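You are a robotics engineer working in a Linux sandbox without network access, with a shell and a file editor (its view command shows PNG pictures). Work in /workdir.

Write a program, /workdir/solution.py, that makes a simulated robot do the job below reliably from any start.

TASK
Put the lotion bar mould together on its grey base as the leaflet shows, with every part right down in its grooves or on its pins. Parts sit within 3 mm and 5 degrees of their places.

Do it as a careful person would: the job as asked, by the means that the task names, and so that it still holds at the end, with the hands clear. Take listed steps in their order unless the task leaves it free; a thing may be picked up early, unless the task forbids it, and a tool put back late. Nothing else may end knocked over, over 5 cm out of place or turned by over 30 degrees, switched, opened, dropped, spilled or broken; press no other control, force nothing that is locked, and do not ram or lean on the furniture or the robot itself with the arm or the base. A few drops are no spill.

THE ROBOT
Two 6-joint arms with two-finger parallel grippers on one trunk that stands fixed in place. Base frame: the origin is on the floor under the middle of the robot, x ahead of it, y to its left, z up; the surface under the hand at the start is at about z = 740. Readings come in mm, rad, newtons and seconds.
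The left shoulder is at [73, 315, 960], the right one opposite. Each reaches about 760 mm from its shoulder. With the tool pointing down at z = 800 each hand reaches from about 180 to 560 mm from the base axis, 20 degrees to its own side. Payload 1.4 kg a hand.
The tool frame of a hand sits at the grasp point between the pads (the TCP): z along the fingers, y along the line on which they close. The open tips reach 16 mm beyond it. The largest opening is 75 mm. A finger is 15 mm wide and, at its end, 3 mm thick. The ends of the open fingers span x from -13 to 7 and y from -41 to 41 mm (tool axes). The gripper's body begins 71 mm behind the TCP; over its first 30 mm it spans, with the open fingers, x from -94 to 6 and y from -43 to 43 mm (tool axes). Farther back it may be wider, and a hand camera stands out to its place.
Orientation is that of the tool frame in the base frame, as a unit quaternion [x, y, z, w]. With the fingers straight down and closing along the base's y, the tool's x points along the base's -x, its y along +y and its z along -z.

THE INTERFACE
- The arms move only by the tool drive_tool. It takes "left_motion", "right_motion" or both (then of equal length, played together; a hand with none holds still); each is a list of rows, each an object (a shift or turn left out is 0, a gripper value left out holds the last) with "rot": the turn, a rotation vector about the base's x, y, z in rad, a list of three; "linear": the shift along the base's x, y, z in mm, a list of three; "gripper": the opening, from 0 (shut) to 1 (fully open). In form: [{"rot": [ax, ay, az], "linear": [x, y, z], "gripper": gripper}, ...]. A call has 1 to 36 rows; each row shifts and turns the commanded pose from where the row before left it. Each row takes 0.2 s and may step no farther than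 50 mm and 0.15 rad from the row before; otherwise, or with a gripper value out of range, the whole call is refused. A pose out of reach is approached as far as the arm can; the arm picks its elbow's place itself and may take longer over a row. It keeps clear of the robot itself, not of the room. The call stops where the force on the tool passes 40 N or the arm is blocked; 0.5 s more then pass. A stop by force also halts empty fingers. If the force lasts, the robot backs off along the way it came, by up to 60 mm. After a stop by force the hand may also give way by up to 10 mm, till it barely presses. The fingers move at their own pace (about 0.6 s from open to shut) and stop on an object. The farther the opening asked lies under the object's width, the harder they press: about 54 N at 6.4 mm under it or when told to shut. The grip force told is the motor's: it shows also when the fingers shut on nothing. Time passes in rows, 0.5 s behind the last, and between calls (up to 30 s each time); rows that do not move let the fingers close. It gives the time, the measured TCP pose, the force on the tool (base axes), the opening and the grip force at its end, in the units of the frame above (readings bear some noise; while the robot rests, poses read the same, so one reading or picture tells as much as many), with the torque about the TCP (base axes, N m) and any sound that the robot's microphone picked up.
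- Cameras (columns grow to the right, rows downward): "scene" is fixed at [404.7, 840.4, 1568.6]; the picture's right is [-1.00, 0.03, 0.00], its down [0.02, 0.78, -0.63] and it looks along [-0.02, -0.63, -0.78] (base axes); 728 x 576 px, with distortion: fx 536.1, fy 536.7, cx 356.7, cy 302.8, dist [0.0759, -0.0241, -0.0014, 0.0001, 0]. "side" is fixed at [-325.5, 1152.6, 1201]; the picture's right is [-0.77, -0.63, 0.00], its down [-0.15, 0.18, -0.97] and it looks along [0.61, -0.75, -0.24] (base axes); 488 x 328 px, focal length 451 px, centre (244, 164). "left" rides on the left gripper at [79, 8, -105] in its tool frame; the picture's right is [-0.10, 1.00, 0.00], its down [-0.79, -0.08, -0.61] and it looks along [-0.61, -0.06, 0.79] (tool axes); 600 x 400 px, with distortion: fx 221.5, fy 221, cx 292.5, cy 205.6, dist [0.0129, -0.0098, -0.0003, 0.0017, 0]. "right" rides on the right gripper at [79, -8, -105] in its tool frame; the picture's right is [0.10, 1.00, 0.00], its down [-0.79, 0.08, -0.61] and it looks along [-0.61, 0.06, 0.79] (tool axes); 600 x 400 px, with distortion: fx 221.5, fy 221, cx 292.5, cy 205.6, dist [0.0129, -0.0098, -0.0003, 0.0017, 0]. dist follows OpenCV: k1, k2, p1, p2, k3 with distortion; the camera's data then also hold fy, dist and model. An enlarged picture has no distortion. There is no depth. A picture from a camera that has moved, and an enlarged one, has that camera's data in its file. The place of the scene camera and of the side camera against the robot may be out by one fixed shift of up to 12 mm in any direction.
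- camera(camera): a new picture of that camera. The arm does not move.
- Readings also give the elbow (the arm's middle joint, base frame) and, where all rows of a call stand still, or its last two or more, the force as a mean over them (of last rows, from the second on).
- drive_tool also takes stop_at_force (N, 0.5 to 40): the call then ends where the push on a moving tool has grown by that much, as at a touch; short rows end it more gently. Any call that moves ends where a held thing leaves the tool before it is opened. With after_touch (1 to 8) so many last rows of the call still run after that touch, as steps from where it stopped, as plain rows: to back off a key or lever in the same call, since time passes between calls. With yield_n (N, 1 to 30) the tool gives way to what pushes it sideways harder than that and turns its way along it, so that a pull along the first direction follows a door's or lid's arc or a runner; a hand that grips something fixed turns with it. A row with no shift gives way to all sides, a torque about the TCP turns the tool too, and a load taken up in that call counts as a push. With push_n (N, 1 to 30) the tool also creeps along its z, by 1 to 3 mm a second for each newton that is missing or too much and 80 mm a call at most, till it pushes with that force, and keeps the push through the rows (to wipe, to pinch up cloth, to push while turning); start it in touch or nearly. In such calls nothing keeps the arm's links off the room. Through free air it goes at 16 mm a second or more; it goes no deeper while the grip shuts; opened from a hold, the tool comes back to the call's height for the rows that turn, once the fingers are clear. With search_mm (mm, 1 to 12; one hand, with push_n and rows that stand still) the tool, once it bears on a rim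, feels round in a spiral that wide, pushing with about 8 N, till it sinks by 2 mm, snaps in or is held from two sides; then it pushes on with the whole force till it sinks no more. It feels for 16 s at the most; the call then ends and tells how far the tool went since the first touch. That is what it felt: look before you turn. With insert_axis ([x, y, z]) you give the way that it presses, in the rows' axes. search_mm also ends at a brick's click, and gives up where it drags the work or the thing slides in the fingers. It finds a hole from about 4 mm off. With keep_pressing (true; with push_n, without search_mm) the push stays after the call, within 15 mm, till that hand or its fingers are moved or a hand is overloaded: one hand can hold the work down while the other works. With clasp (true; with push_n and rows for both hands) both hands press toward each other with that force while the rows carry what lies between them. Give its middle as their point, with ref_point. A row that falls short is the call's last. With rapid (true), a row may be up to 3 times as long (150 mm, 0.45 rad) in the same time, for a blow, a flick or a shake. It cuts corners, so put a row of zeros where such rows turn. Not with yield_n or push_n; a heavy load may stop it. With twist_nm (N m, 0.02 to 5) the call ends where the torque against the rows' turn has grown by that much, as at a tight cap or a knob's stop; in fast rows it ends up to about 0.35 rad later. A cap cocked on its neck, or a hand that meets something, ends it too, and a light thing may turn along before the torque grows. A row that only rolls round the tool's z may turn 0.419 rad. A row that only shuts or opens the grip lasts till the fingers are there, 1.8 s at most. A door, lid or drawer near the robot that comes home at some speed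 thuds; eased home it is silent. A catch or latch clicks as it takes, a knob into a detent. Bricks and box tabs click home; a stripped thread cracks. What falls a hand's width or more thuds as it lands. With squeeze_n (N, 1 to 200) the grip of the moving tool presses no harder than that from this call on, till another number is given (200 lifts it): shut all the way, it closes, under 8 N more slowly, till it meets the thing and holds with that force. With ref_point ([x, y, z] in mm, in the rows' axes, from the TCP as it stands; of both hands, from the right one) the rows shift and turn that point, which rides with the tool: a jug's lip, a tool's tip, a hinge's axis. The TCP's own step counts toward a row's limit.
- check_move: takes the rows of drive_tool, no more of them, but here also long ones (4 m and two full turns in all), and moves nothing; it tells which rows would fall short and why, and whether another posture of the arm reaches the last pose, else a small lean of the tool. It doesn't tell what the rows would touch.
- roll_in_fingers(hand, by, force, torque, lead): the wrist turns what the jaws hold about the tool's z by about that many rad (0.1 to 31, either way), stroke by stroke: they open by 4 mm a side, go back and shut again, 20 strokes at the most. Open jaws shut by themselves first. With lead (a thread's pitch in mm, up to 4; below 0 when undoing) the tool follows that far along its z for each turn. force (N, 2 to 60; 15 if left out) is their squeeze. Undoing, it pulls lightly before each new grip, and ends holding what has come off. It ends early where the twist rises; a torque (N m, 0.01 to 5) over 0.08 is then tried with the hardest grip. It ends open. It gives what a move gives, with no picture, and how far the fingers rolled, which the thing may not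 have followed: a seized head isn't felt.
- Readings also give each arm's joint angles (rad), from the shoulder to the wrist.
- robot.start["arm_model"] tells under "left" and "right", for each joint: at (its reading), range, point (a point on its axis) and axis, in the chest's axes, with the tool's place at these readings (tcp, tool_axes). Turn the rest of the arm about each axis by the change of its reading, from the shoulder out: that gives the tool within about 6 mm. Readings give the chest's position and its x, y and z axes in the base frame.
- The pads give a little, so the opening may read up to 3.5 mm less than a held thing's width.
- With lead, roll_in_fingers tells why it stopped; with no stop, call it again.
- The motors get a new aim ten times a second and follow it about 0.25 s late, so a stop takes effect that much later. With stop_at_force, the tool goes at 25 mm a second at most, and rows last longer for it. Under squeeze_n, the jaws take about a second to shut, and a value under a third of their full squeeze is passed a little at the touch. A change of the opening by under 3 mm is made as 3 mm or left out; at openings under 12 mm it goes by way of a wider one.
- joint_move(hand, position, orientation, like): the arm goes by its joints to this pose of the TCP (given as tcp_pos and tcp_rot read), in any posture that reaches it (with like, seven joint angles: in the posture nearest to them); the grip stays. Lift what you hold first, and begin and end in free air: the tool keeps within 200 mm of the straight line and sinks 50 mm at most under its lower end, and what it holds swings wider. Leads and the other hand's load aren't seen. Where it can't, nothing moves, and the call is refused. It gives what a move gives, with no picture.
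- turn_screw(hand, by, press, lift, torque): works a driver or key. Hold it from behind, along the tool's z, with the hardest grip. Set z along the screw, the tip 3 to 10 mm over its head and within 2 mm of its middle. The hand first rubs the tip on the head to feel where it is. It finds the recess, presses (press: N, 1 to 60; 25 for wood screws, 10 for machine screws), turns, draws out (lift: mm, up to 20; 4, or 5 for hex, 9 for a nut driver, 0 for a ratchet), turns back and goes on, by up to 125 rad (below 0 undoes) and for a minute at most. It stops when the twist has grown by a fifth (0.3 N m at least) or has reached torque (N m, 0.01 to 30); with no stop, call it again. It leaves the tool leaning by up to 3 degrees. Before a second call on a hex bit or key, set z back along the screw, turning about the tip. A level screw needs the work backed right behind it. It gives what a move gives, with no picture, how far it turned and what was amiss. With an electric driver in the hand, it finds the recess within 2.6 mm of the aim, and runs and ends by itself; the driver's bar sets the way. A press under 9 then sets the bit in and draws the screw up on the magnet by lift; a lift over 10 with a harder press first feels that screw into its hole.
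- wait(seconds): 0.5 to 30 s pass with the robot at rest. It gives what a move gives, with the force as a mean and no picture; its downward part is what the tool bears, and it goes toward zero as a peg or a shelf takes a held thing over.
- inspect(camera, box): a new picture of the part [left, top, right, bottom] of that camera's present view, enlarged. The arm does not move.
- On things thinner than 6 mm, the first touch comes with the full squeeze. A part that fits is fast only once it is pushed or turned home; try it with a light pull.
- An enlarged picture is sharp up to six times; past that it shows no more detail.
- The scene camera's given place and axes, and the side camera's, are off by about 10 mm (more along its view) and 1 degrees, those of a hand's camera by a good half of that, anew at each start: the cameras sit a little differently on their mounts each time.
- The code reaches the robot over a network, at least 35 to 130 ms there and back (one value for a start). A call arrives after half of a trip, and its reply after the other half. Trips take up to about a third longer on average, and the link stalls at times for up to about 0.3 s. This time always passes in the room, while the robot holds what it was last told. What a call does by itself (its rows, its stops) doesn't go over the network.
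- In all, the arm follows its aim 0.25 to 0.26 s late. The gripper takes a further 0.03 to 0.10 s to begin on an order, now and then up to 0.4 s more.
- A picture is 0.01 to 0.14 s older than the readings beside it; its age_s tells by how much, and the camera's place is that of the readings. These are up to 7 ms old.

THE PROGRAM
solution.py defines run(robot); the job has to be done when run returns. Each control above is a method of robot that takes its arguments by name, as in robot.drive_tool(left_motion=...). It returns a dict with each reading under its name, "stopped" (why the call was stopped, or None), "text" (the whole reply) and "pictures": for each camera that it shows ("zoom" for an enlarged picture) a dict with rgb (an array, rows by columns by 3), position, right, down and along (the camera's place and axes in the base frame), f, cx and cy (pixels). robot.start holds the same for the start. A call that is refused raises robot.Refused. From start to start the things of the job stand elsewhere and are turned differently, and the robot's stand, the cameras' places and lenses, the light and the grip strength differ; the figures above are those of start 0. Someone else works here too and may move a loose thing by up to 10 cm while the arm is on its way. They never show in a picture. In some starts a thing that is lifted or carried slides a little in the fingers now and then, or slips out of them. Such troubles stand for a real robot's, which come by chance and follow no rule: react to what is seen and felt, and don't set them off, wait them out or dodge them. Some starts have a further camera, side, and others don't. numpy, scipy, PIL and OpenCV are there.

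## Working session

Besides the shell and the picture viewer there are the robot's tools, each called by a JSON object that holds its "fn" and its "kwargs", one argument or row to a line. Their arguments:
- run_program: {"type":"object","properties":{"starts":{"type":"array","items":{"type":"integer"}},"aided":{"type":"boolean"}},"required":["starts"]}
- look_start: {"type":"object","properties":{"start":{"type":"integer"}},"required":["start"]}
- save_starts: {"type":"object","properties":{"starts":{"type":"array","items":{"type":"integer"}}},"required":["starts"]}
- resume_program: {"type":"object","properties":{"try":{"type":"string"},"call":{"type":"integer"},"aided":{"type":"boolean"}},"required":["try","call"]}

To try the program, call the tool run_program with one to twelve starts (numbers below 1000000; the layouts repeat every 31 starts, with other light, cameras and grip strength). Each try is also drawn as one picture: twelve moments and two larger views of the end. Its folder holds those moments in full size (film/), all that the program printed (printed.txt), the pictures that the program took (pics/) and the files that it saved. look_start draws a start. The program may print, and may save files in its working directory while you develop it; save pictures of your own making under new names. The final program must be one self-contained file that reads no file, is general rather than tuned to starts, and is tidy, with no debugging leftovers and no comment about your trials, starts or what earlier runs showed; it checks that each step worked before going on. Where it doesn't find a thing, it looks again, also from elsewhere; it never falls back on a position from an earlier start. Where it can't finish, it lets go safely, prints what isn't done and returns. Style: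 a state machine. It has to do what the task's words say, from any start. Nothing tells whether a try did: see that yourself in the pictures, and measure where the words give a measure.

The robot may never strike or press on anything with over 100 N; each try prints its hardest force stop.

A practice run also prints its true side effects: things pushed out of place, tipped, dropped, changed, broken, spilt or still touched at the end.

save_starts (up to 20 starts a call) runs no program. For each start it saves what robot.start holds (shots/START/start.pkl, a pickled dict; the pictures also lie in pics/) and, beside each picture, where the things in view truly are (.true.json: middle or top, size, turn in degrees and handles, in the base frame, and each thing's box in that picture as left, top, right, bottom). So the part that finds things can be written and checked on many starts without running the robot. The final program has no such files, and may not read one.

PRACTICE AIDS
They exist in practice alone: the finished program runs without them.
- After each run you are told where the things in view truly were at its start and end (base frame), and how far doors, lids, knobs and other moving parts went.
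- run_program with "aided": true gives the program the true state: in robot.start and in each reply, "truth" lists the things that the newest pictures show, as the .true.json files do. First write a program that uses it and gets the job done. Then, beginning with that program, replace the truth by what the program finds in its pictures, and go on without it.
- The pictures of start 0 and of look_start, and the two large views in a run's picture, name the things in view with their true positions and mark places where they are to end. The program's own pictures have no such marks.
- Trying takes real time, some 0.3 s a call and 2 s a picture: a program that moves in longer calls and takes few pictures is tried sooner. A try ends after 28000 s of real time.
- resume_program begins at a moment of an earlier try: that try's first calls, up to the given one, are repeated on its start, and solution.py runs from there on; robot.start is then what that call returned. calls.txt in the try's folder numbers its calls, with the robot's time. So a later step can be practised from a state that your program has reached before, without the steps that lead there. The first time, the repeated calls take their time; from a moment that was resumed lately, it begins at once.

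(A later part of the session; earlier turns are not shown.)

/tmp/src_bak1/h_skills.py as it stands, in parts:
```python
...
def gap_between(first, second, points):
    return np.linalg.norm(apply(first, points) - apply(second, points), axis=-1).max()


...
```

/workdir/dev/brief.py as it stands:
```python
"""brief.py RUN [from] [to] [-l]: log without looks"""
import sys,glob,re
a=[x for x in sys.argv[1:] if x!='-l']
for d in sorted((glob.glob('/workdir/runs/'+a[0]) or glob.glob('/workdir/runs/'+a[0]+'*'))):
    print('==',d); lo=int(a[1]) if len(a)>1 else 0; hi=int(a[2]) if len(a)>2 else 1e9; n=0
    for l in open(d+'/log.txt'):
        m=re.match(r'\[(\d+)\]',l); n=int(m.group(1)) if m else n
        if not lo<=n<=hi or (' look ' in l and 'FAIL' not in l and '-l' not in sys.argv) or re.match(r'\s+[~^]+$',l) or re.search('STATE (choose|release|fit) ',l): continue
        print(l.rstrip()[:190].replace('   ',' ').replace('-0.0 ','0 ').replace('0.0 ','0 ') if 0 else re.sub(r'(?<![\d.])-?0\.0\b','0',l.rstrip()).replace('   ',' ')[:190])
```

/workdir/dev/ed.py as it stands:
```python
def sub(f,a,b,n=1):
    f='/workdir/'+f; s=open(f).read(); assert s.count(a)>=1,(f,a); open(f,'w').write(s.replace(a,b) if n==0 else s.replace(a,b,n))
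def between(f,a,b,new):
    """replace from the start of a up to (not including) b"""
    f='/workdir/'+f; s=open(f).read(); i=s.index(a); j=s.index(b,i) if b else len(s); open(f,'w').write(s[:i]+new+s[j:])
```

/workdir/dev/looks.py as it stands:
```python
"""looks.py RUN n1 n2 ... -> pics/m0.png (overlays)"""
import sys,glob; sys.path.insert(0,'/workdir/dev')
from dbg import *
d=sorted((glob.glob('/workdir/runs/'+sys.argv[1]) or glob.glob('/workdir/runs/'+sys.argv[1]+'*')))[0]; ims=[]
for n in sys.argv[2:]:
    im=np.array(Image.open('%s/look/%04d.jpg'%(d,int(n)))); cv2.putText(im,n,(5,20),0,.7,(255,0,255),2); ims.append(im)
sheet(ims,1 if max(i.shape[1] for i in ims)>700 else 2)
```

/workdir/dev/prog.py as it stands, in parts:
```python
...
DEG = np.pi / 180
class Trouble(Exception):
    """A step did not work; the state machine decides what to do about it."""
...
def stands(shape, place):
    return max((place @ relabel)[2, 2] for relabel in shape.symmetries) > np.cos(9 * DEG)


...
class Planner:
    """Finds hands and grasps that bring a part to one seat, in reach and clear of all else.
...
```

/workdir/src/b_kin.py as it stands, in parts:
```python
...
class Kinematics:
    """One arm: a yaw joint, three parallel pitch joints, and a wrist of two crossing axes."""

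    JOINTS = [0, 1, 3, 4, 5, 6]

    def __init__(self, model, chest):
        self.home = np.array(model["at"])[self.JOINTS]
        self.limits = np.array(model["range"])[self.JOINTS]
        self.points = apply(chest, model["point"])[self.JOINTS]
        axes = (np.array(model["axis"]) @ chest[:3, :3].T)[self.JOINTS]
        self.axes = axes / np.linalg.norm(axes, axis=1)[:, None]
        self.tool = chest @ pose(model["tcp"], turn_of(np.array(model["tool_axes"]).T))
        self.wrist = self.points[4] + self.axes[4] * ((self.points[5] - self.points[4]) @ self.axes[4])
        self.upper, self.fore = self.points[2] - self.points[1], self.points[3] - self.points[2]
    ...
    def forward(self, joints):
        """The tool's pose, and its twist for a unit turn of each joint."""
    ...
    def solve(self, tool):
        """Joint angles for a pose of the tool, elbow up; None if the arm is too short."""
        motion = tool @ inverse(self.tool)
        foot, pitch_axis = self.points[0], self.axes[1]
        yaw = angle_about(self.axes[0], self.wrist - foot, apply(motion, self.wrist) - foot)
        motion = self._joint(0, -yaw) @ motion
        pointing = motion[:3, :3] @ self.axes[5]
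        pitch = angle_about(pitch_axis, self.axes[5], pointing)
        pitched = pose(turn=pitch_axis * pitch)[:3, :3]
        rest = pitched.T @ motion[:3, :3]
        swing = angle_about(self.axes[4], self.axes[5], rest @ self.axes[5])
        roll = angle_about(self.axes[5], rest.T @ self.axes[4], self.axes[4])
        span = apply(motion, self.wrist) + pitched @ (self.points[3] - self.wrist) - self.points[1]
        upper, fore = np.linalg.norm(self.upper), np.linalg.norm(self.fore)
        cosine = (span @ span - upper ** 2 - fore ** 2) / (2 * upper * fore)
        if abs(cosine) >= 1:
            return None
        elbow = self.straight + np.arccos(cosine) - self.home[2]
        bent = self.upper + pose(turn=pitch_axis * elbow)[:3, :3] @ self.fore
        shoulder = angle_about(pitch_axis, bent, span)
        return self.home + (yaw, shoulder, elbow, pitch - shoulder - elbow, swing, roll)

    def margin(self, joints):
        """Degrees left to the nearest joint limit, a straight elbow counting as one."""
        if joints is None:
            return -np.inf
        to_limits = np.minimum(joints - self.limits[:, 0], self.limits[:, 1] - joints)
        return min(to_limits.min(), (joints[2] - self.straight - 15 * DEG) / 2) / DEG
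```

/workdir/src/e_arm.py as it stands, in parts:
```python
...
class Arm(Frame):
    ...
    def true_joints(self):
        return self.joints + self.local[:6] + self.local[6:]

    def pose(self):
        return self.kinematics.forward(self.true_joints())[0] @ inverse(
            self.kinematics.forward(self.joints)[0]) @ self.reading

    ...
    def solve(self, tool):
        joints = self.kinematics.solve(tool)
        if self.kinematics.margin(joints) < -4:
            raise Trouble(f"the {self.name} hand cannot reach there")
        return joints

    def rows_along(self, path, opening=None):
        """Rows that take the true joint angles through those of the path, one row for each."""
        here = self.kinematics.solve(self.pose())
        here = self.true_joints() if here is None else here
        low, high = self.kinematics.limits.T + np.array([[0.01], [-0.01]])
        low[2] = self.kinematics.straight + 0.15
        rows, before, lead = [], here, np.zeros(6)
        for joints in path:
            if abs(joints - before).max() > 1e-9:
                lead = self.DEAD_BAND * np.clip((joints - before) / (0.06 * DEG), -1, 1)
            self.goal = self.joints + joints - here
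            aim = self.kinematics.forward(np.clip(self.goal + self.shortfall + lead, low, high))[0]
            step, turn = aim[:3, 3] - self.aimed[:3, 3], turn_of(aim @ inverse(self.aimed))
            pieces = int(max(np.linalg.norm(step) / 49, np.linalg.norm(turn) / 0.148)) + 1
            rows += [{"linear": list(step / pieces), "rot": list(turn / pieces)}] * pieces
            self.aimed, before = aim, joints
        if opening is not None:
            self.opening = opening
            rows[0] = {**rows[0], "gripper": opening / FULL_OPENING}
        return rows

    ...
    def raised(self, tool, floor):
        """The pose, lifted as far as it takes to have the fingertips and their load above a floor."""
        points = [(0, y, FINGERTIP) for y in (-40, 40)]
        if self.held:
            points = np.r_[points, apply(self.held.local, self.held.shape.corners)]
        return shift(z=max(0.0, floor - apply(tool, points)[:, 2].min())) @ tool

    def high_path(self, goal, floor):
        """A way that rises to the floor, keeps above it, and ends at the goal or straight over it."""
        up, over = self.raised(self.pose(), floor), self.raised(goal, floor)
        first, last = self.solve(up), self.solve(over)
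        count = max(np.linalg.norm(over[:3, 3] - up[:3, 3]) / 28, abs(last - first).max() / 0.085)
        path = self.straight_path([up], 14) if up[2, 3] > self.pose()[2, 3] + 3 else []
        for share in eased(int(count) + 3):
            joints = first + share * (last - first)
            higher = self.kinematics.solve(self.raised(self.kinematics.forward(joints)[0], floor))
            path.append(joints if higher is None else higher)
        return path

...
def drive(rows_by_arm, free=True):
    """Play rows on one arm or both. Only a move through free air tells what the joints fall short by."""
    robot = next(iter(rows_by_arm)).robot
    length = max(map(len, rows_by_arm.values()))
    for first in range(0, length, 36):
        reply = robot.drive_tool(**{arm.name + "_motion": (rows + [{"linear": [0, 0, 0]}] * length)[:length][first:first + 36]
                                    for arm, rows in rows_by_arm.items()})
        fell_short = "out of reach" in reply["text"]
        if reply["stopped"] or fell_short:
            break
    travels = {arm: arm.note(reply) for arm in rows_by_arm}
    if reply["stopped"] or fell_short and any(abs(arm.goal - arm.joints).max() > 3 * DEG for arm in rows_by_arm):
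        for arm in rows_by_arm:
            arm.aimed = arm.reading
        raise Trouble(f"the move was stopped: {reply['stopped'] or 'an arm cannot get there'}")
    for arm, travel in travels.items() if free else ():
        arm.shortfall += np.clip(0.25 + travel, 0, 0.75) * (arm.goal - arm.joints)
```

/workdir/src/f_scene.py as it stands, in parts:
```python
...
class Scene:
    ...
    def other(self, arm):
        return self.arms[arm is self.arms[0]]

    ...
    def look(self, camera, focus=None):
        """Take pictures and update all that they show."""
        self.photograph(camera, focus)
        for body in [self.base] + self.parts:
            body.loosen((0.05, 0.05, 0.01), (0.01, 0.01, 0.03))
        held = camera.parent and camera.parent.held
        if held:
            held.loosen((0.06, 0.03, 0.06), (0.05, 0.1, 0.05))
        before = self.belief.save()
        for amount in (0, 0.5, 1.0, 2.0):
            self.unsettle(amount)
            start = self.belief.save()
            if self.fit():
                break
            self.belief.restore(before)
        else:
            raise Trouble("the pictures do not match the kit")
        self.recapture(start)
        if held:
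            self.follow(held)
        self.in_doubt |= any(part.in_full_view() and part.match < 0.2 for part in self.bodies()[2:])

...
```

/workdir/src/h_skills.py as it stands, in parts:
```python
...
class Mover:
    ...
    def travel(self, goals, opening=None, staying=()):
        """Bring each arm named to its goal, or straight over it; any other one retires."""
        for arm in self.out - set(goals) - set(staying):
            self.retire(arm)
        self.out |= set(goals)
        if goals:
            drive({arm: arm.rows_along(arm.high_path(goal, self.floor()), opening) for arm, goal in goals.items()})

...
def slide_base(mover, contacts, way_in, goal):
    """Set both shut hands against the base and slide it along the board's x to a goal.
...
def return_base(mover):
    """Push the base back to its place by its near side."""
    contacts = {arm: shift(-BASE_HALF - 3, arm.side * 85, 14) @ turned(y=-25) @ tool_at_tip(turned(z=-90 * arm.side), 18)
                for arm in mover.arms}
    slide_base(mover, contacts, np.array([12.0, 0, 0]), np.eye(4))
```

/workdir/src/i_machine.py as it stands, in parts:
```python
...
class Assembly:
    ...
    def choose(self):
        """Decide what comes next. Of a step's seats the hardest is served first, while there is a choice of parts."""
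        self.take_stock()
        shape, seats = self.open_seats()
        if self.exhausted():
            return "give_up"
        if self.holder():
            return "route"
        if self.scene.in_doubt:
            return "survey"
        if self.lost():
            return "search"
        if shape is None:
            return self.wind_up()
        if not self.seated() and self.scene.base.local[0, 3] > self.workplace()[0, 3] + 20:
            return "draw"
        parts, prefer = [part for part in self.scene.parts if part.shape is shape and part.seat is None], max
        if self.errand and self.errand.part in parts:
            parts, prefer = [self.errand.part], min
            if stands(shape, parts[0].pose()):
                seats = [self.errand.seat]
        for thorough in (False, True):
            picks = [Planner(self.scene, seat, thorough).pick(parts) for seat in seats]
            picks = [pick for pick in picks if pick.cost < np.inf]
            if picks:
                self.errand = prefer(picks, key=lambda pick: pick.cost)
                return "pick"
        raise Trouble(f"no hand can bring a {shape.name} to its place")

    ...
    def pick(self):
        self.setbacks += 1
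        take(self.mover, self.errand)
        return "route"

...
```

```bash
cd /workdir; python3 dev/brief.py 033_start44 581 600 -l | cut -c1-230; grep -n "^ *59[0-9]\|^ *60[0-2]" runs/033_start44/calls.txt | cut -c1-200; python3 dev/looks.py 033_start44 584 590 593; ls runs/033_start44/look | tail -8
```

```text
== /workdir/runs/033_start44
[581] look l  be0.88/129 bd0.71/311 ct0.70/32 wl0.88/85 tip [ 53.5 271.8 139.9] w75.0
[581] guess wall near [ -2. 293.] score 13.2 match 0.89 par 84 (-9.3 285.7 0.2 | 0 -0.8 178.4) mid [ -9. 286.  21.]
[581] STATE pick t=716 real=972 right wall at (-9.3 285.7 0.2 | 0 -0.8 178.4) seat (87.0 0 20.0 | 0 0 -90.0) cost 32 approach (64.2 0 36.9 | 45.1 0 174.3) open 30 depth 20
[585] look r  be0.98/131 bd0.41/387 ct0.86/33 wl1.00/30 wl0.71/319 tip [ 46.5 285.7  93.2] w30.0
[588] look r  be0.96/106 bd0.89/336 ct0.93/33 wl0.97/11 wl0.87/334 tip [ 43.8 286.5  51.1] w30.0
[591] look r  be0.98/60 bd0.83/296 ct0.89/42 wl0.77/345 tip [ 43.7 287.1  23.6] w30.0
[594] look r  be0.98/58 bd0.79/332 ct0.90/42 wl0.79/223 tip [ 44.  287.5  23.3] w15.4
[595] STATE route t=744 real=993
[595] PRINT Trouble in state fit: the right hand cannot reach there
[595] STATE recover t=744 real=993
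[597] STATE survey t=747 real=995
[597] PRINT Trouble in state survey: the right hand cannot reach there
[597] STATE recover t=747 real=995
[599] STATE find_kit t=750 real=998
[599] PRINT Trouble in state find_kit: the right hand cannot reach there
[599] STATE recover t=750 real=998
[600] STATE find_kit t=751 real=999
[600] PRINT Trouble in state find_kit: the right hand cannot reach there
[600] STATE recover t=751 real=999
590:590 741.0 s inspect
591:591 741.1 s inspect
592:592 742.2 s drive_tool
593:593 742.2 s inspect
594:594 742.3 s inspect
595:595 744.5 s drive_tool
596:596 745.3 s drive_tool
597:597 747.3 s drive_tool
598:598 748.1 s drive_tool
599:599 750.1 s drive_tool
600:600 750.9 s drive_tool
601:601 751.7 s drive_tool
602:602 752.5 s drive_tool
0661.jpg
0661.pkl
0663.jpg
0663.pkl
0665.jpg
0665.pkl
0667.jpg
0667.pklTraceback (most recent call last):
  File "/workdir/dev/looks.py", line 6, in <module>
    im=np.array(Image.open('%s/look/%04d.jpg'%(d,int(n)))); cv2.putText(im,n,(5,20),0,.7,(255,0,255),2); ims.append(im)
                ~~~~~~~~~~^^^^^^^^^^^^^^^^^^^^^^^^^^^^^^^
    fp = builtins.open(filename, "rb")
FileNotFoundError: [Errno 2] No such file or directory: '/workdir/runs/033_start44/look/0584.jpg'
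```

View /workdir/runs/033_start44/film.png

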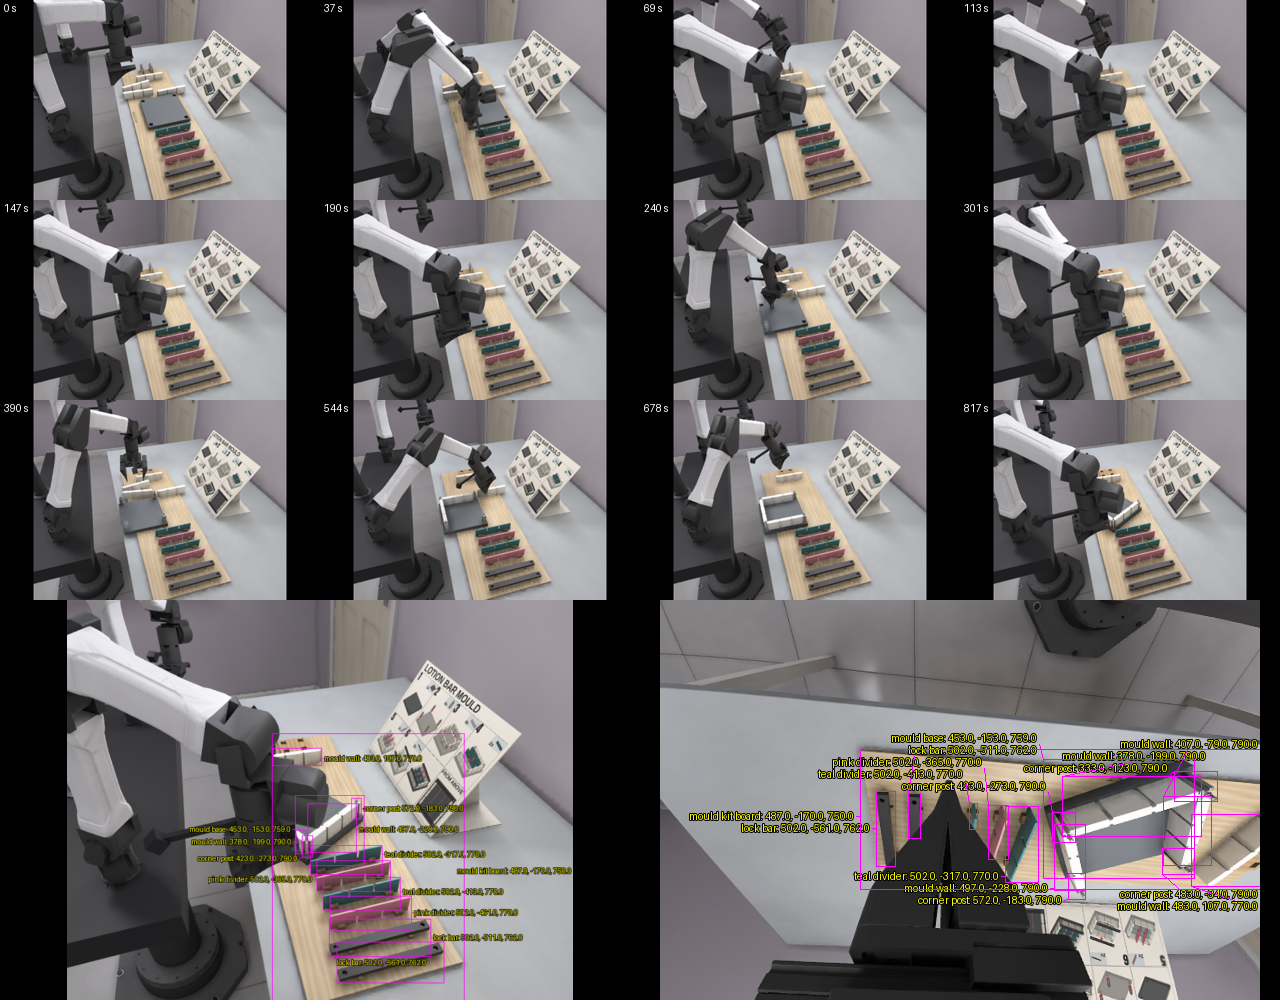

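```bash
cd /workdir; python3 dev/brief.py 033_start44 606 700 -l | grep -v "find_kit\|STATE recover" | cut -c1-230
```

```text
== /workdir/runs/033_start44
[609] STATE give_up t=758 real=1005
[610] PRINT Trouble in state give_up: the right hand cannot reach there
[610] STATE let_go t=760 real=1007
[612] STATE push_back t=763 real=1009
[614] look l  be0.54/78 bd0.81/120 ct0.76/31 wl0.96/56 tip [ 97.4 149.5 101.3] w0 (-111.1 -0.2 0.1 | -0.1 -0.1 0.2) [2.2, -1.1, -0.9]
[615] look r  be0.61/134 bd0.79/113 ct0.79/46 ct0.80/17 wl0.96/38 wl0.94/124 wl0.24/41 tip [-117.4  -82.7  114.2] w0 (-111.1 0.1 0.1 | -0.1 -0.1 0.1) [2.5, 1.2, 1.6]
[617] look l  be0.55/75 bd0.66/76 ct0.85/25 wl0.91/49 tr0.95/19 tip [-28.2 141.4  23.9] w0 (-111.1 0 0.1 | -0.1 -0.1 0.1) [1.9, -2.7, -0.5]
[618] look r  be0.67/115 bd0.43/55 ct0.75/117 wl0.88/15 wl0.96/143 wl0.85/24 wl0.03/58 tip [-119.1  -87.3 24.4] w0 (-111.1 0.1 0.1 | -0.1 0 0.1) [-1.4, -0.1, 2.6]
[620] look l  be0.69/80 bd0.41/89 ct0.90/27 wl0.89/79 wl0.27/11 tr0.98/11 tip [-68.9 123.4  18.1] w0 (-111.2 0.1 0.1 | -0.1 0 0.2) [2.2, 1.1, -0.1]
[621] look r  be0.64/118 bd0.62/27 ct0.73/10 ct0.73/127 wl0.77/148 wl0.92/26 wl0.03/58 tip [-117.8  -82.7 13.5] w0 (-111.3 0 0.1 | -0.1 -0.1 0.3) [-1.3, -0.5, 3.1]
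[623] look l  be0.51/81 bd0.09/84 ct0.90/23 wl0.75/90 wl0.81/11 tr0.62/14 tip [-77.9 116.4  19.9] w0 (-111.4 0 0.1 | -0.1 0 0.3) [-3.3, 8.1, 1.3]
[624] look r  be0.36/107 bd0.50/41 ct0.32/112 ct0.93/21 wl0.41/146 wl0.00/58 tip [-105.2  -84.1 14.4] w0 (-111.4 -0.1 0.1 | -0.1 -0.1 0.3) [-2.0, -0.5, 0.6]
[626] look l  be0.57/87 bd0.39/81 ct0.87/29 wl0.95/75 wl0.84/10 tip [-61.2 120.9  21.6] w0 (-104.7 -0.4 0.2 | -0.1 -0.2 6.6) [0.1, -0.2, -0.7]
[627] look r  be0.70/114 bd0.63/41 ct0.74/12 ct0.72/140 wl0.77/172 wl0.04/52 tr0.76/33 tip [-104.4  -76.9  5.1] w0 (-105.0 -0.3 0.1 | 0.1 -0.1 6.6) [-4.1, 0.7, -0.8]
[629] look l  be0.66/103 bd0.60/84 ct0.80/29 wl0.92/94 wl0.94/14 tip [-56.7 113.2  29. ] w0 (-96.2 1.3 0.1 | -0.2 -0.1 11.6) [-1.0, 2.9, -0.4]
[630] look r  be0.68/108 bd0.39/49 ct0.87/12 ct0.73/136 wl0.77/168 wl0.02/52 tr0.12/48 tip [-104. -77.3  7.1] w0 (-95.2 2.7 0.1 | -0.1 -0.1 11.9) [-3.8, -0.5, 1.0]
[632] look l  be0.44/78 bd0.51/78 ct0.76/29 wl0.92/92 wl0.92/22 tip [-57.7 112.5  28.1] w0 (-86.0 6.9 0.2 | -0.2 -0.1 16.3) [-0.9, 2.1, 0.9]
[633] look r  be0.64/102 bd0.34/58 ct0.71/12 ct0.69/138 wl0.77/167 wl0.03/36 tr0.78/63 tip [-104.2  -77.5  8.7] w0 (-85.8 7.5 0 | 0 -0.1 16.5) [-1.9, 0.2, -4.4]
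[635] look l  be0.61/92 bd0.45/67 ct0.82/33 wl0.92/102 wl0.78/18 tip [-61.6 110.3  30. ] w0 (-73.2 9.8 0.2 | -0.1 -0.1 21.0) [-0.3, 1.3, -1.1]
[636] look r  be0.69/97 bd0.66/83 ct0.51/11 ct0.73/112 ct0.88/14 wl0.77/135 wl0.00/39 tr0.81/86 tip [-104.5  -75.9 12.6] w0 (-73.1 10.3 -0.1 | 0 -0.1 21.2) [-5.3, 0.7, 1.8]
[638] look l  be0.75/105 bd0.47/61 ct0.87/33 wl0.92/112 wl0.93/21 tip [-61.8 108.8  31.9] w0 (-63.2 13.3 0.2 | -0.1 0.1 24.9) [-1.4, 0.6, 2.4]
[639] look r  be0.69/94 bd0.67/110 ct0.65/11 ct0.68/128 ct0.78/15 wl0.77/114 wl0.85/10 wl0.09/44 tr0.87/110 tip [-105. -75.3 13.1] w0 (-63.4 13.5 -0.2 | 0 -0.1 25.1) [-4.2, 0.2, 1.4]
[641] look l  be0.59/73 bd0.46/60 ct0.84/33 wl0.93/112 wl0.78/22 tip [-59.  109.2  29.7] w0 (-56.2 14.9 -0.2 | -0.1 0 27.7) [-0.9, 1.0, 3.7]
[642] look r  be0.55/88 bd0.20/118 ct0.54/10 ct0.63/128 ct0.83/15 wl0.77/109 wl0.94/10 wl0.09/42 tr0.76/137 tip [-105.2  -74.8 13.1] w0 (-56.5 14.9 -0.4 | 0 -0.1 27.7) [-4.5, -0.2, 1.3]
[644] look l  be0.75/80 bd0.51/57 ct0.76/35 wl0.88/113 wl0.73/25 tip [-55.2 109.9  29.7] w0 (-50.7 17.3 -0.4 | -0.1 -0.1 29.8) [-0.2, -0.5, 1.0]
[645] look r  be0.50/86 bd0.31/122 ct0.75/96 ct0.76/12 wl0.78/104 wl0.87/13 wl0.08/48 tr0.74/144 tip [-105.4  -74.2 15.2] w0 (-51.0 17.2 -0.4 | 0 -0.1 29.9) [-2.9, -1.5, 1.7]
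[647] look l  be0.75/75 bd0.57/60 ct0.70/35 wl0.91/109 wl0.83/25 tip [-49.2 113.4  24.4] w0 (-48.9 17.7 -0.5 | 0 -0.2 30.5) [2.9, -8.8, -1.7]
[648] look r  be0.51/61 bd0.25/126 ct0.80/11 ct0.76/95 ct0.79/12 wl0.78/100 wl0.93/13 wl0.13/47 tr0.77/152 tip [-105.7  -74.4 14.4] w0 (-49.0 17.8 -0.4 | 0 -0.2 30.6) [-0.2, -4.0, 1.4]
[650] look l  be0.73/74 bd0.48/60 ct0.80/37 ct0.63/11 wl0.91/128 wl0.73/26 tip [-46.3 113.1  22.5] w0 (-48.9 18.0 -0.5 | 0 -0.2 30.7) [-0.8, 0.1, 0]
[651] look r  be0.48/62 bd0.25/129 ct0.79/107 ct0.78/12 wl0.93/100 wl0.75/15 wl0.06/49 tr0.73/154 tip [-105.7  -74.2 13.9] w0 (-49.1 17.7 -0.3 | 0 -0.2 30.7) [-4.1, -1.5, 0.5]
[653] look l  be0.74/70 bd0.54/63 ct0.76/37 ct0.72/10 wl0.90/114 wl0.91/21 tip [-44.2 116.3  19.1] w0 (-48.5 18.0 -0.4 | 0 -0.2 30.9) [-0.3, -2.9, -0.4]
[654] look r  be0.41/76 bd0.38/126 ct0.83/122 ct0.79/12 wl0.72/101 wl0.68/15 wl0.06/49 tr0.73/154 tip [-105.5  -74.1 13.9] w0 (-48.8 17.8 -0.3 | 0 -0.1 30.8) [-4.1, -2.4, 0.6]
[656] look l  be0.84/112 bd0.09/57 ct0.73/45 ct0.62/11 ct0.70/10 wl0.91/131 wl0.79/31 tip [-46.  108. 36.2] w0 (-51.0 14.3 0 | 0 0 31.0) [-2.4, 6.4, -0.1]
[657] look r  be0.51/87 bd0.81/125 ct0.79/111 ct0.80/12 wl0.77/76 wl0.66/23 wl0.02/54 tr0.70/147 tip [-118.1  -72.3 15.8] w0 (-49.7 16.7 0 | 0 0 31.1) [-2.1, 2.1, -2.3]
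[657] STATE survey t=802 real=1117
[661] look s  be0.76/228 bd0.77/481 ct0.82/66 ct0.86/62 ct0.86/72 wl0.71/212 wl0.97/180 wl0.97/173 wl0.10/29 tr0.93/23 pr0.99/23 tr0.99/24 pr0.78/28 lr1.00/76 lr1.00/79
[663] look s  be0.70/114 bd0.77/458 ct0.91/64 wl0.83/147 wl0.99/40 wl0.99/42 wl0.13/30 tr0.93/23 pr0.99/23 tr0.95/24 pr0.75/28 lr1.00/76 lr1.00/79
[665] look s  be0.65/238 bd0.72/701 ct0.77/68 wl0.82/36 wl0.84/149 wl0.97/148 wl0.17/30 tr0.98/152 pr0.95/154 tr0.97/168 pr0.86/170 lr0.99/261 lr0.97/273
[667] look s  be0.78/347 bd0.81/502 ct0.91/47 ct0.77/61 ct0.80/83 ct0.86/69 wl0.82/181 wl0.88/207 wl0.96/199 wl0.11/27 tr0.97/186 pr0.94/185 tr0.96/186 pr0.78/28 lr1.00/76 lr1.00/79
[667] STATE give_up t=811 real=1129
[667] STATE let_go t=811 real=1129
[667] STATE push_back t=811 real=1129
[667] PRINT Trouble in state push_back: the right hand cannot reach there
[667] STATE give_up t=811 real=1129
[667] STATE let_go t=811 real=1129
[667] STATE push_back t=811 real=1129
[667] PRINT Trouble in state push_back: the right hand cannot reach there
[667] STATE give_up t=811 real=1129
[667] STATE let_go t=811 real=1129
[667] STATE finish t=811 real=1129
[669] PRINT Trouble in state finish: the move was stopped: an arm cannot get there
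[669] STATE report t=817 real=1132
[669] PRINT Not done: 1 of 4 walls are not in place.
[669] PRINT Not done: 2 of 2 teal dividers are not in place.
[669] PRINT Not done: 2 of 2 pink dividers are not in place.
[669] PRINT Not done: 2 of 2 lock bars are not in place.
[669] seated c0.1 c0 c0 c0 w0.2 w0.1 w0
```

```bash
cd /workdir; python3 dev/brief.py 033_start42 200 740 | grep -v "move to\|STATE route\|STATE recover\|STATE survey" | cut -c1-200
```

```text
== /workdir/runs/033_start42
[212] STATE pick t=218 real=316 left wall at (-0.1 146.9 0.1 | 0 -0.1 0) seat (87.0 0 20.0 | 0 0 -90.0) cost 3 approach (-18.9 0 37.3 | 0 -24.0 0) open 30 depth 20
[227] DROP wall 9 16 (-5.8 132.2 112.3 | -26.7 2.3 -2.4)
[227] PRINT Trouble in state fit: slipped
[237] STATE search t=241 real=343
[240] guess wall near [ -0. 294.] score 12.7 match 0.75 par 39 (-0.2 293.8 0.3 | -0.4 0 0) mid [ -0. 294.  21.]
[243] guess wall near [ -0. 294.] score 14.2 match 0.75 par 54 (-0.1 294.0 0.4 | 0.1 0 0) mid [ -0. 294.  21.]
[243] STATE search t=257 real=370
[246] guess wall near [ -0. 245.] score 16.0 match 0.75 par 50 (-0.1 245.2 0.3 | 0.2 0 0) mid [ -0. 245.  21.]
[249] guess wall near [ -0. 245.] score 16.7 match 0.76 par 55 (-0.1 245.2 0.5 | 0.2 0 0) mid [ -0. 245.  21.]
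[249] STATE search t=282 real=437
[252] guess wall near [ -0. 196.] score 15.8 match 0.75 par 51 (-0.1 196.2 0.4 | 0.2 0 0) mid [ -0. 196.  21.]
[255] guess wall near [ -0. 196.] score 17.0 match 0.76 par 57 (-0.1 196.1 0.4 | 0.2 0 0) mid [ -0. 196.  21.]
[255] STATE search t=310 real=490
[258] guess wall near [ -6. 132.] score 14.4 match 0.96 par 53 (-8.4 156.2 8.1 | 89.4 -4.0 -4.0) mid [-10. 135. 8.]
[261] guess wall near [ -6. 132.] score 12.2 match 0.80 par 57 (-12.1 114.4 8.3 | 5.4 124.8 124.6) mid [-10. 135. 8.]
[261] STATE pick t=338 real=566 left wall at (-12.1 114.4 8.3 | 5.4 124.8 124.6) seat (-87.0 0 20.0 | 0 0 90.0) cost 53 approach (-32.2 10.9 21.0 | 20.5 116.4 116.4) open 56 depth 15
[274] STATE hand_over t=368 real=589 (368.0 81.2 906.9 | 96.0 -96.0 14.6) cost 38
[284] PRINT Trouble in state hand_over: the wall is not where it was
[295] STATE hand_over t=398 real=633 (367.7 81.2 907.0 | 96.0 -96.0 14.6) cost 38
[305] PRINT Trouble in state hand_over: the wall is not where it was
[316] STATE hand_over t=429 real=681 (367.8 81.2 907.0 | 96.0 -96.0 14.6) cost 38
[371] STATE search t=488 real=770
[375] guess wall near [ -0. 294.] score 12.9 match 0.76 par 39 (-0.3 293.8 -0.2 | -0.3 -0.1 0) mid [ -0. 294.  21.]
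[378] guess wall near [ -0. 294.] score 14.9 match 0.76 par 54 (-0.2 294.1 0.3 | 0 -0.1 0) mid [ -0. 294.  21.]
[378] STATE search t=506 real=794
[381] guess wall near [ -0. 245.] score 16.1 match 0.75 par 50 (-0.2 245.2 0.3 | 0.1 -0.1 0) mid [ -0. 245.  21.]
[384] guess wall near [ -0. 245.] score 17.5 match 0.77 par 55 (-0.2 245.2 0.4 | 0.1 -0.1 0) mid [ -0. 245.  21.]
[384] STATE search t=530 real=834
[387] guess wall near [ -0. 196.] score 16.3 match 0.76 par 51 (-0.2 196.0 0.3 | -0.1 0 0) mid [ -0. 196.  21.]
[390] guess wall near [ -0. 196.] score 18.1 match 0.78 par 56 (-0.2 196.0 0.3 | 0 0 0) mid [ -0. 196.  21.]
[390] STATE pick t=556 real=864 left wall at (-0.2 196.0 0.3 | 0 0 0) seat (87.0 0 20.0 | 0 0 -90.0) cost 3 approach (-18.9 0 37.3 | 0 -24.0 0) open 30 depth 20
[405] DROP wall 8 15 (-6.9 186.9 111.5 | -27.3 1.1 -0.9)
[405] PRINT Trouble in state fit: slipped
[415] STATE search t=586 real=893
[418] guess wall near [ -0. 294.] score 13.3 match 0.77 par 39 (-0.2 293.9 0.1 | -0.3 0 0) mid [ -0. 294.  21.]
[421] guess wall near [ -0. 294.] score 14.5 match 0.75 par 54 (-0.2 294.1 0.2 | 0 0 0) mid [ -0. 294.  21.]
[421] STATE search t=601 real=911
[424] guess wall near [ -0. 245.] score 16.3 match 0.76 par 50 (-0.1 245.1 0.1 | 0.1 0 0) mid [ -0. 245.  21.]
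[427] guess wall near [ -0. 245.] score 17.7 match 0.78 par 55 (-0.1 245.1 0.2 | 0.1 0 0) mid [ -0. 245.  21.]
[427] STATE search t=624 real=938
[430] guess wall near [ -7. 187.] score 14.2 match 0.94 par 46 (-10.5 144.7 8.3 | 0.4 127.6 126.6) mid [-10. 166. 8.]
[433] guess wall near [ -7. 187.] score 14.5 match 0.94 par 56 (-10.5 144.7 8.2 | 0.3 127.5 126.7) mid [-10. 166. 8.]
[433] STATE pick t=650 real=975 left wall at (-10.5 144.7 8.2 | 0.3 127.5 126.7) seat (0 -87.0 20.0 | 0 0 180.0) cost 54 approach (1.0 14.6 21.0 | 10.7 122.0 122.0) open 56 depth 11
[446] STATE hand_over t=676 real=995 (353.9 -63.3 908.3 | -36.9 137.7 -41.8) cost 39
[491] STATE pick t=725 real=1067 left wall at (-0.2 245.1 0.1 | 0.1 -0.1 0) seat (87.0 0 20.0 | 0 0 -90.0) cost 3 approach (-18.9 0 37.3 | 0 -24.0 0) open 30 depth 20
[513] DROP wall 7 14 (-5.6 236.2 110.6 | -28.2 0.7 0.1)
[513] PRINT Trouble in state fit: slipped
[523] STATE search t=754 real=1095
[526] guess wall near [ -0. 294.] score 12.7 match 0.75 par 39 (-0.2 293.7 0.1 | -0.6 0 0) mid [ -0. 294.  21.]
[529] guess wall near [ -0. 294.] score 15.8 match 0.78 par 54 (-0.1 294.1 0 | 0.1 0 0) mid [ -0. 294.  21.]
[529] STATE search t=770 real=1115
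[532] guess wall near [ -6. 236.] score 14.3 match 0.96 par 45 (-11.3 198.3 8.1 | 13.2 -121.3 -120.3) mid [-16. 219. 8.]
[535] guess wall near [ -6. 236.] score 13.2 match 0.90 par 59 (-20.3 239.0 7.3 | 88.6 9.6 9.8) mid [-16. 218. 8.]
[535] STATE pick t=795 real=1146 left wall at (-20.3 239.0 7.3 | 88.6 9.6 9.8) seat (0 87.0 20.0 | 0 0 0) cost 57 approach (-1.0 14.6 21.0 | -89.8 -7.9 7.9) open 56 depth 11
[541] PRINT Trouble in state pick: the wall is not where it was
[551] STATE search t=820 real=1164
[554] guess wall near [ -0. 294.] score 12.7 match 0.75 par 39 (-0.1 293.9 0.1 | -0.5 0 0) mid [ -0. 294.  21.]
[557] guess wall near [ -0. 294.] score 16.2 match 0.80 par 54 (-0.1 294.1 -0.1 | 0.2 0 0) mid [ -0. 294.  21.]
[557] STATE search t=835 real=1184
[560] guess wall near [-20. 240.] score 14.5 match 0.95 par 37 (-45.5 154.6 8.3 | 12.7 -121.7 -120.2) mid [-50. 175. 8.]
[563] guess wall near [-20. 240.] score 13.0 match 0.91 par 61 (-54.2 195.6 7.6 | 88.7 9.4 9.5) mid [-50. 175. 8.]
[563] STATE pick t=859 real=1214 left wall at (-54.2 195.6 7.6 | 88.7 9.4 9.5) seat (0 87.0 20.0 | 0 0 0) cost 58 approach (1.8 13.3 21.0 | -90.0 0 0) open 56 depth 11
[576] STATE hand_over t=882 real=1230 (358.4 -59.3 907.5 | -40.5 151.2 -62.6) cost 43
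[630] STATE pick t=934 real=1304 left wall at (0 294.4 0 | 0.3 -0.1 -0.1) seat (87.0 0 20.0 | 0 0 -90.0) cost 3 approach (-18.9 0 37.3 | 0 -24.0 0) open 30 depth 20
[649] DROP wall 3 10 (-8.6 283.6 64.4 | -27.7 1.4 0.5)
[649] PRINT Trouble in state fit: slipped
[659] STATE search t=963 real=1330
[662] guess wall near [ -9. 284.] score 10.7 match 0.95 par 39 (-14.0 289.4 7.5 | 88.2 0.6 1.0) mid [-14. 268. 8.]
[665] guess wall near [ -9. 284.] score 10.1 match 0.83 par 55 (-13.3 247.5 8.2 | 1.2 -127.1 -126.6) mid [-14. 268. 8.]
[665] STATE pick t=978 real=1350 left wall at (-13.3 247.5 8.2 | 1.2 -127.1 -126.6) seat (87.0 0 20.0 | 0 0 -90.0) cost 57 approach (1.0 14.6 21.0 | 10.7 122.0 122.0) open 56 depth 11
[678] STATE hand_over t=999 real=1366 (358.4 -59.3 907.3 | -40.5 151.2 -62.6) cost 42
[732] seated c0.1 c0 c0 c0 w0.1 w0 w0.1 w0.3
```

```bash
cd /workdir; python3 dev/brief.py 033_start42 270 340 -l | grep " look [lr]" | cut -c1-200;  python3 dev/looks.py 033_start42 277 281 284
```

```text
[270] look l  be0.84/324 bd0.42/66 ct0.63/364 wl0.98/402 wl0.92/390 wl0.89/153 wl0.84/44 tr1.00/23 tip [129.7 132.5 3.3] w55.8
[273] look l  be0.84/327 bd0.46/62 ct0.62/374 wl0.98/357 wl0.90/400 wl0.89/151 wl0.84/44 tr1.00/22 tip [129.2 133.2 2.4] w41.9
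[277] look l  be0.95/139 bd0.82/158 ct0.64/130 ct0.74/21 ct0.91/15 wl0.99/350 wl0.97/31 tr0.98/208 pr0.88/68 tip [-34.4  43.9 141.6] w41.9
[281] look r  be0.72/165 bd0.72/272 ct0.77/50 ct0.73/100 ct0.49/27 wl0.07/224 tr0.92/134 pr0.90/39 tr0.90/29 pr0.90/38 lr0.98/64 lr0.95/21 tip [-76.4 8.2 232.3] w34.1
[284] look r  be0.78/122 bd0.72/272 ct0.78/48 ct0.75/62 ct0.44/35 wl0.05/253 tr0.91/120 pr0.94/48 tr0.95/45 pr0.94/53 lr0.96/54 tip [-46.6 9.2 222.3] w34.1
[298] look l  be0.94/142 bd0.86/164 ct0.65/120 ct0.72/22 ct0.88/11 wl0.84/400 tr0.96/206 pr0.84/67 tip [-35.4  48.1 146. ] w41.9
[302] look r  be0.71/146 bd0.70/268 ct0.83/42 ct0.77/97 ct0.63/30 wl0.14/226 tr0.92/141 pr0.96/53 tr0.89/24 pr0.90/27 lr0.98/63 lr0.98/50 tip [-76.5  16.4 242.8] w34.1
[305] look r  be0.78/124 bd0.68/266 ct0.74/52 ct0.75/52 ct0.66/35 wl0.18/242 tr0.91/127 pr0.87/37 tr0.95/36 pr0.91/39 lr0.98/62 lr0.97/30 tip [-46.2  17.6 229.4] w34.1
[319] look l  be0.94/137 bd0.80/153 ct0.69/121 ct0.84/21 ct0.76/20 wl0.84/370 tr0.97/195 pr0.86/72 tip [-34. 44.4 145.2] w41.9
[323] look r  be0.74/125 bd0.73/258 ct0.87/40 ct0.73/101 ct0.81/15 wl0.65/231 tr0.91/139 pr0.93/67 tr0.89/23 pr0.86/25 lr0.98/59 lr0.98/57 tip [-73.4  14.4 245.2] w34.1
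[326] look r  be0.73/120 bd0.72/249 ct0.74/50 ct0.73/61 ct0.68/36 wl0.73/252 tr0.90/150 pr0.93/55 tr0.95/25 pr0.86/27 lr0.98/68 lr0.96/45 tip [-44.6  16.5 228.7] w34.1
[329] look r  be0.83/131 bd0.73/256 ct0.70/51 ct0.78/65 ct0.72/28 wl0.74/254 tr0.90/154 pr0.94/66 tr0.91/25 pr0.89/27 lr0.98/70 lr0.96/45 tip [-42.7  15.7 225.8] w34.1
[332] look r  be0.74/140 bd0.73/264 ct0.72/68 ct0.77/93 ct0.70/26 wl0.75/226 tr0.90/144 pr0.92/48 tr0.95/39 pr0.93/43 lr0.98/60 lr0.94/33 tip [-13.7  16.  212.2] w34.1
[337] look r  be0.77/130 bd0.73/290 ct0.72/68 ct0.75/99 ct0.47/13 wl0.73/210 tr0.90/145 pr0.93/47 tr0.97/39 pr0.94/43 lr0.98/61 lr0.94/33 tip [-13.7  15.3 211.2] w15.5
```

View /workdir/pics/m0.png

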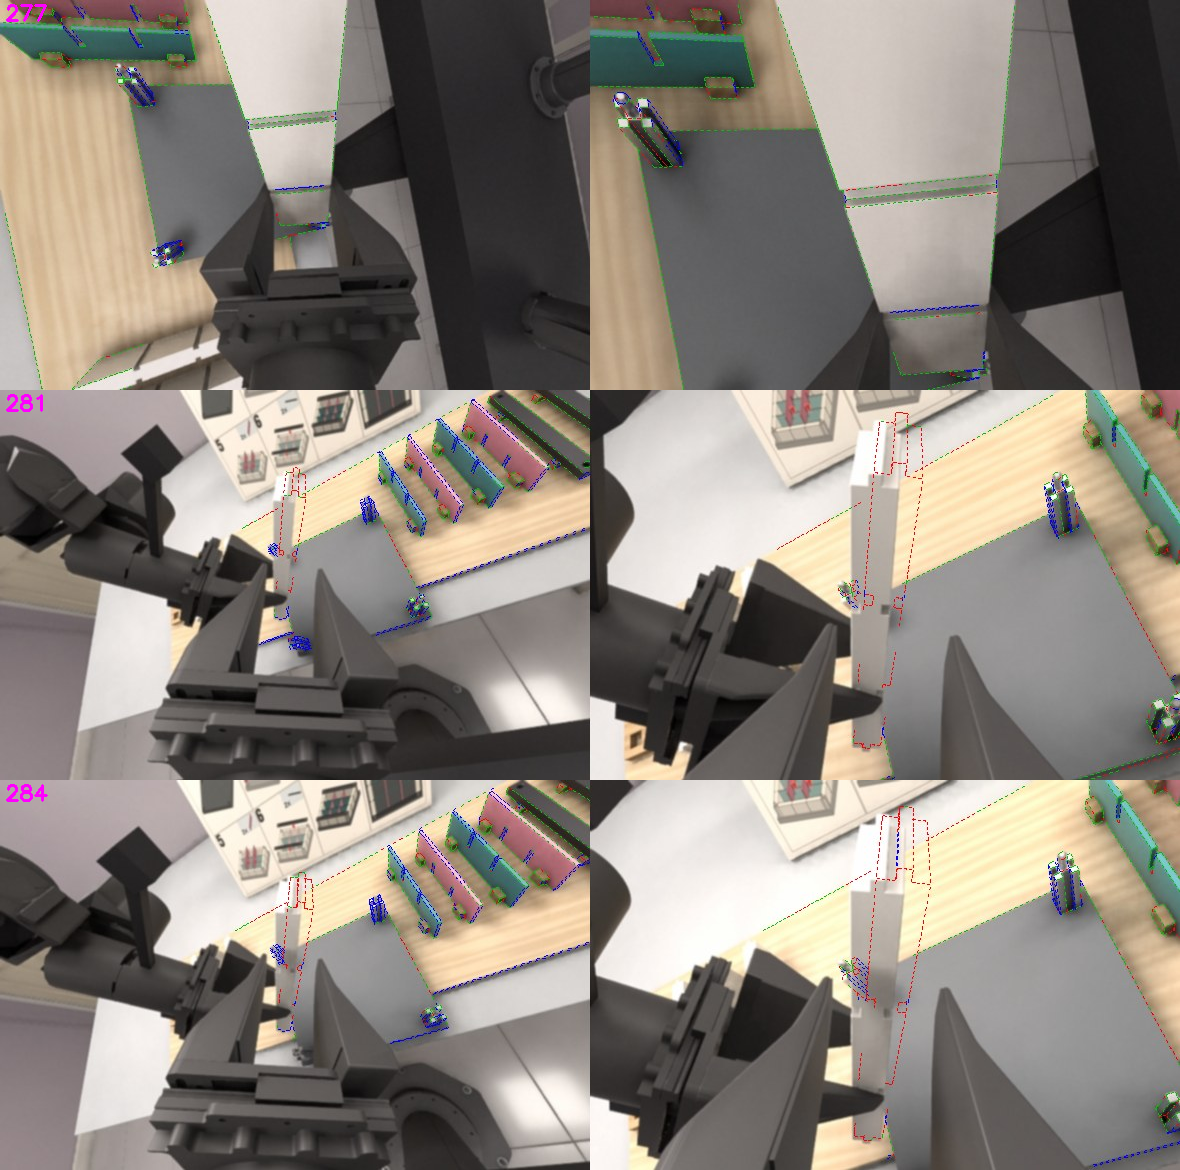

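```bash
cd /workdir; cat > /tmp/e2.py <<'EOF'
import sys; sys.path.insert(0,'/workdir/dev')
from ed import *
sub('src/b_kin.py','''    JOINTS = [0, 1, 3, 4, 5, 6]
''','''    JOINTS = [0, 1, 3, 4, 5, 6]
    LEAST_BEND = 0.15
''')
sub('src/b_kin.py','''elbow up; None if the arm is too short."""''','''elbow up; an arm that is too short stretches towards it."""''')
sub('src/b_kin.py','''        if abs(cosine) >= 1:
            return None
        elbow = self.straight + np.arccos(cosine) - self.home[2]
''','''        elbow = self.straight + np.arccos(np.clip(cosine, -1, np.cos(self.LEAST_BEND))) - self.home[2]
''')
sub('src/b_kin.py','''        if joints is None:
            return -np.inf
''','')
sub('src/e_arm.py','''        joints = self.kinematics.solve(tool)
        if self.kinematics.margin(joints) < -4:
''','''        """Joint angles that bring the tool to a pose, or nearly."""
        joints = self.kinematics.solve(tool)
        if self.kinematics.margin(joints) < -8 or gap_between(self.kinematics.forward(joints)[0], tool, np.zeros(3)) > 25:
''')
sub('src/e_arm.py','''        here = self.true_joints() if here is None else here
''','')
sub('src/e_arm.py','''self.kinematics.straight + 0.15''','''self.kinematics.straight + Kinematics.LEAST_BEND''')
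sub('src/e_arm.py','''            joints = first + share * (last - first)
            higher = self.kinematics.solve(self.raised(self.kinematics.forward(joints)[0], floor))
            path.append(joints if higher is None else higher)
''','''            tool = self.kinematics.forward(first + share * (last - first))[0]
            path.append(self.kinematics.solve(self.raised(tool, floor)))
''')
sub('src/e_arm.py','''    if reply["stopped"] or fell_short and any(abs(arm.goal - arm.joints).max() > 3 * DEG for arm in rows_by_arm):
''','''    if reply["stopped"] or any(abs(arm.goal - arm.joints).max() > (3 if fell_short else 9) * DEG for arm in rows_by_arm):
''')
sub('src/f_scene.py','''        held = camera.parent and camera.parent.held
''','''        held = camera.parent and (camera.parent.held or self.other(camera.parent).held)
''')
sub('src/h_skills.py','''    slide_base(mover, contacts, np.array([12.0, 0, 0]), np.eye(4))''','''    mover.travel({})
    slide_base(mover, contacts, np.array([12.0, 0, 0]), np.eye(4))''')
between('src/i_machine.py','''        parts, prefer = [part for part in self.scene.parts if part.shape is shape''','''        raise Trouble(f"no hand can''','''        parts = [part for part in self.scene.parts if part.shape is shape and part.seat is None]
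        choices = [(parts, seats, max)]
        if self.errand and self.errand.part in parts:
            upright = stands(shape, self.errand.part.pose())
            choices.insert(0, ([self.errand.part], [self.errand.seat] if upright else seats, min))
        for (parts, seats, prefer), thorough in itertools.product(choices, (False, True)):
            picks = [Planner(self.scene, seat, thorough).pick(parts) for seat in seats]
            picks = [pick for pick in picks if pick.cost < np.inf]
            if picks:
                self.errand = prefer(picks, key=lambda pick: pick.cost)
                return "pick"
''')
EOF
python3 /tmp/e2.py; python3 dev/build.py; grep -n "is None" src/*.py | grep -v "seat is None" | cut -c1-170; ls runs/033_start45/ck | sed -n 38,60p | tr '\n' ' '; ls runs/033_start44/ck | grep "^05[89]"; python3 dev/brief.py 033_start45 | grep -v "move to\|STATE route\|STATE recover\|STATE survey" | tail -32 | head -14 | cut -c1-200
```

```text
src/d_filter.py:32:        covariance = self.covariance if covariance is None else covariance
src/d_filter.py:59:        return self.local if self.parent is None else self.parent.pose() @ self.local
src/d_filter.py:63:        result = np.zeros((6, len(self.belief.covariance))) if self.parent is None else self.parent.jacobian()
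src/e_arm.py:14:        self.mount = camera_pose(picture) if arm is None else inverse(arm.reading) @ camera_pose(picture)
src/e_arm.py:15:        super().__init__(belief, arm, self.mount, spread(13, 1.0) if arm is None else spread(6, 0.35))
src/e_arm.py:21:        region = [0, 0, *self.frame_size] if region is None else region
src/h_skills.py:43:        self.scene.look(arm.camera, corners_of(part) if focus is None else focus)
src/i_machine.py:172:        if shape is None:
0270_route.pkl 0272_recover.pkl 0273_survey.pkl 0282_choose.pkl 0282_search.pkl 0288_choose.pkl 0288_survey.pkl 0297_choose.pkl 0297_pick.pkl 0310_fit.pkl 0310_route.pkl 0331_release.pkl 0340_choose.pkl 0340_survey.pkl 0349_choose.pkl 0349_pick.pkl 0362_fit.pkl 0362_route.pkl 0364_recover.pkl 0365_survey.pkl 0374_choose.pkl 0374_search.pkl 0383_choose.pkl 0581_choose.pkl
0581_pick.pkl
0595_fit.pkl
0595_recover.pkl
0595_route.pkl
0597_recover.pkl
0597_survey.pkl
0599_find_kit.pkl
0599_recover.pkl
[349] STATE pick t=376 real=550 left wall at (0 196.1 0.1 | 0 -0.1 0) seat (0 87.0 20.0 | 0 0 0) cost 0 approach (-15.6 0 38.0 | 0 -12.0 0) open 30 depth 20
[364] DROP wall 8 15 (-4.8 197.9 110.5 | 27.8 1.2 -0.8)
[364] PRINT Trouble in state fit: slipped
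[374] STATE search t=402 real=581
[377] guess wall near [ -5. 198.] score 3.2 match 0.57 par 35 (82.3 344.7 1.3 | -1.1 -0.9 62.7) mid [ 82. 345.  22.]
[380] guess wall near [ -5. 198.] score 3.8 match 0.56 par 56 (82.4 344.1 0.9 | -0.7 -0.6 62.5) mid [ 82. 344.  22.]
[383] guess wall near [ -5. 198.] score 6.8 match 0.88 par 30 (-1.9 189.0 8.9 | 0.6 127.6 126.8) mid [ -2. 210. 9.]
[392] PRINT Trouble in state choose: no hand can bring a wall to its place
[400] PRINT Trouble in state choose: no hand can bring a wall to its place
[408] PRINT Trouble in state choose: no hand can bring a wall to its place
[416] PRINT Trouble in state choose: no hand can bring a wall to its place
[424] PRINT Trouble in state choose: no hand can bring a wall to its place
[432] PRINT Trouble in state choose: no hand can bring a wall to its place
[440] PRINT Trouble in state choose: no hand can bring a wall to its place
```

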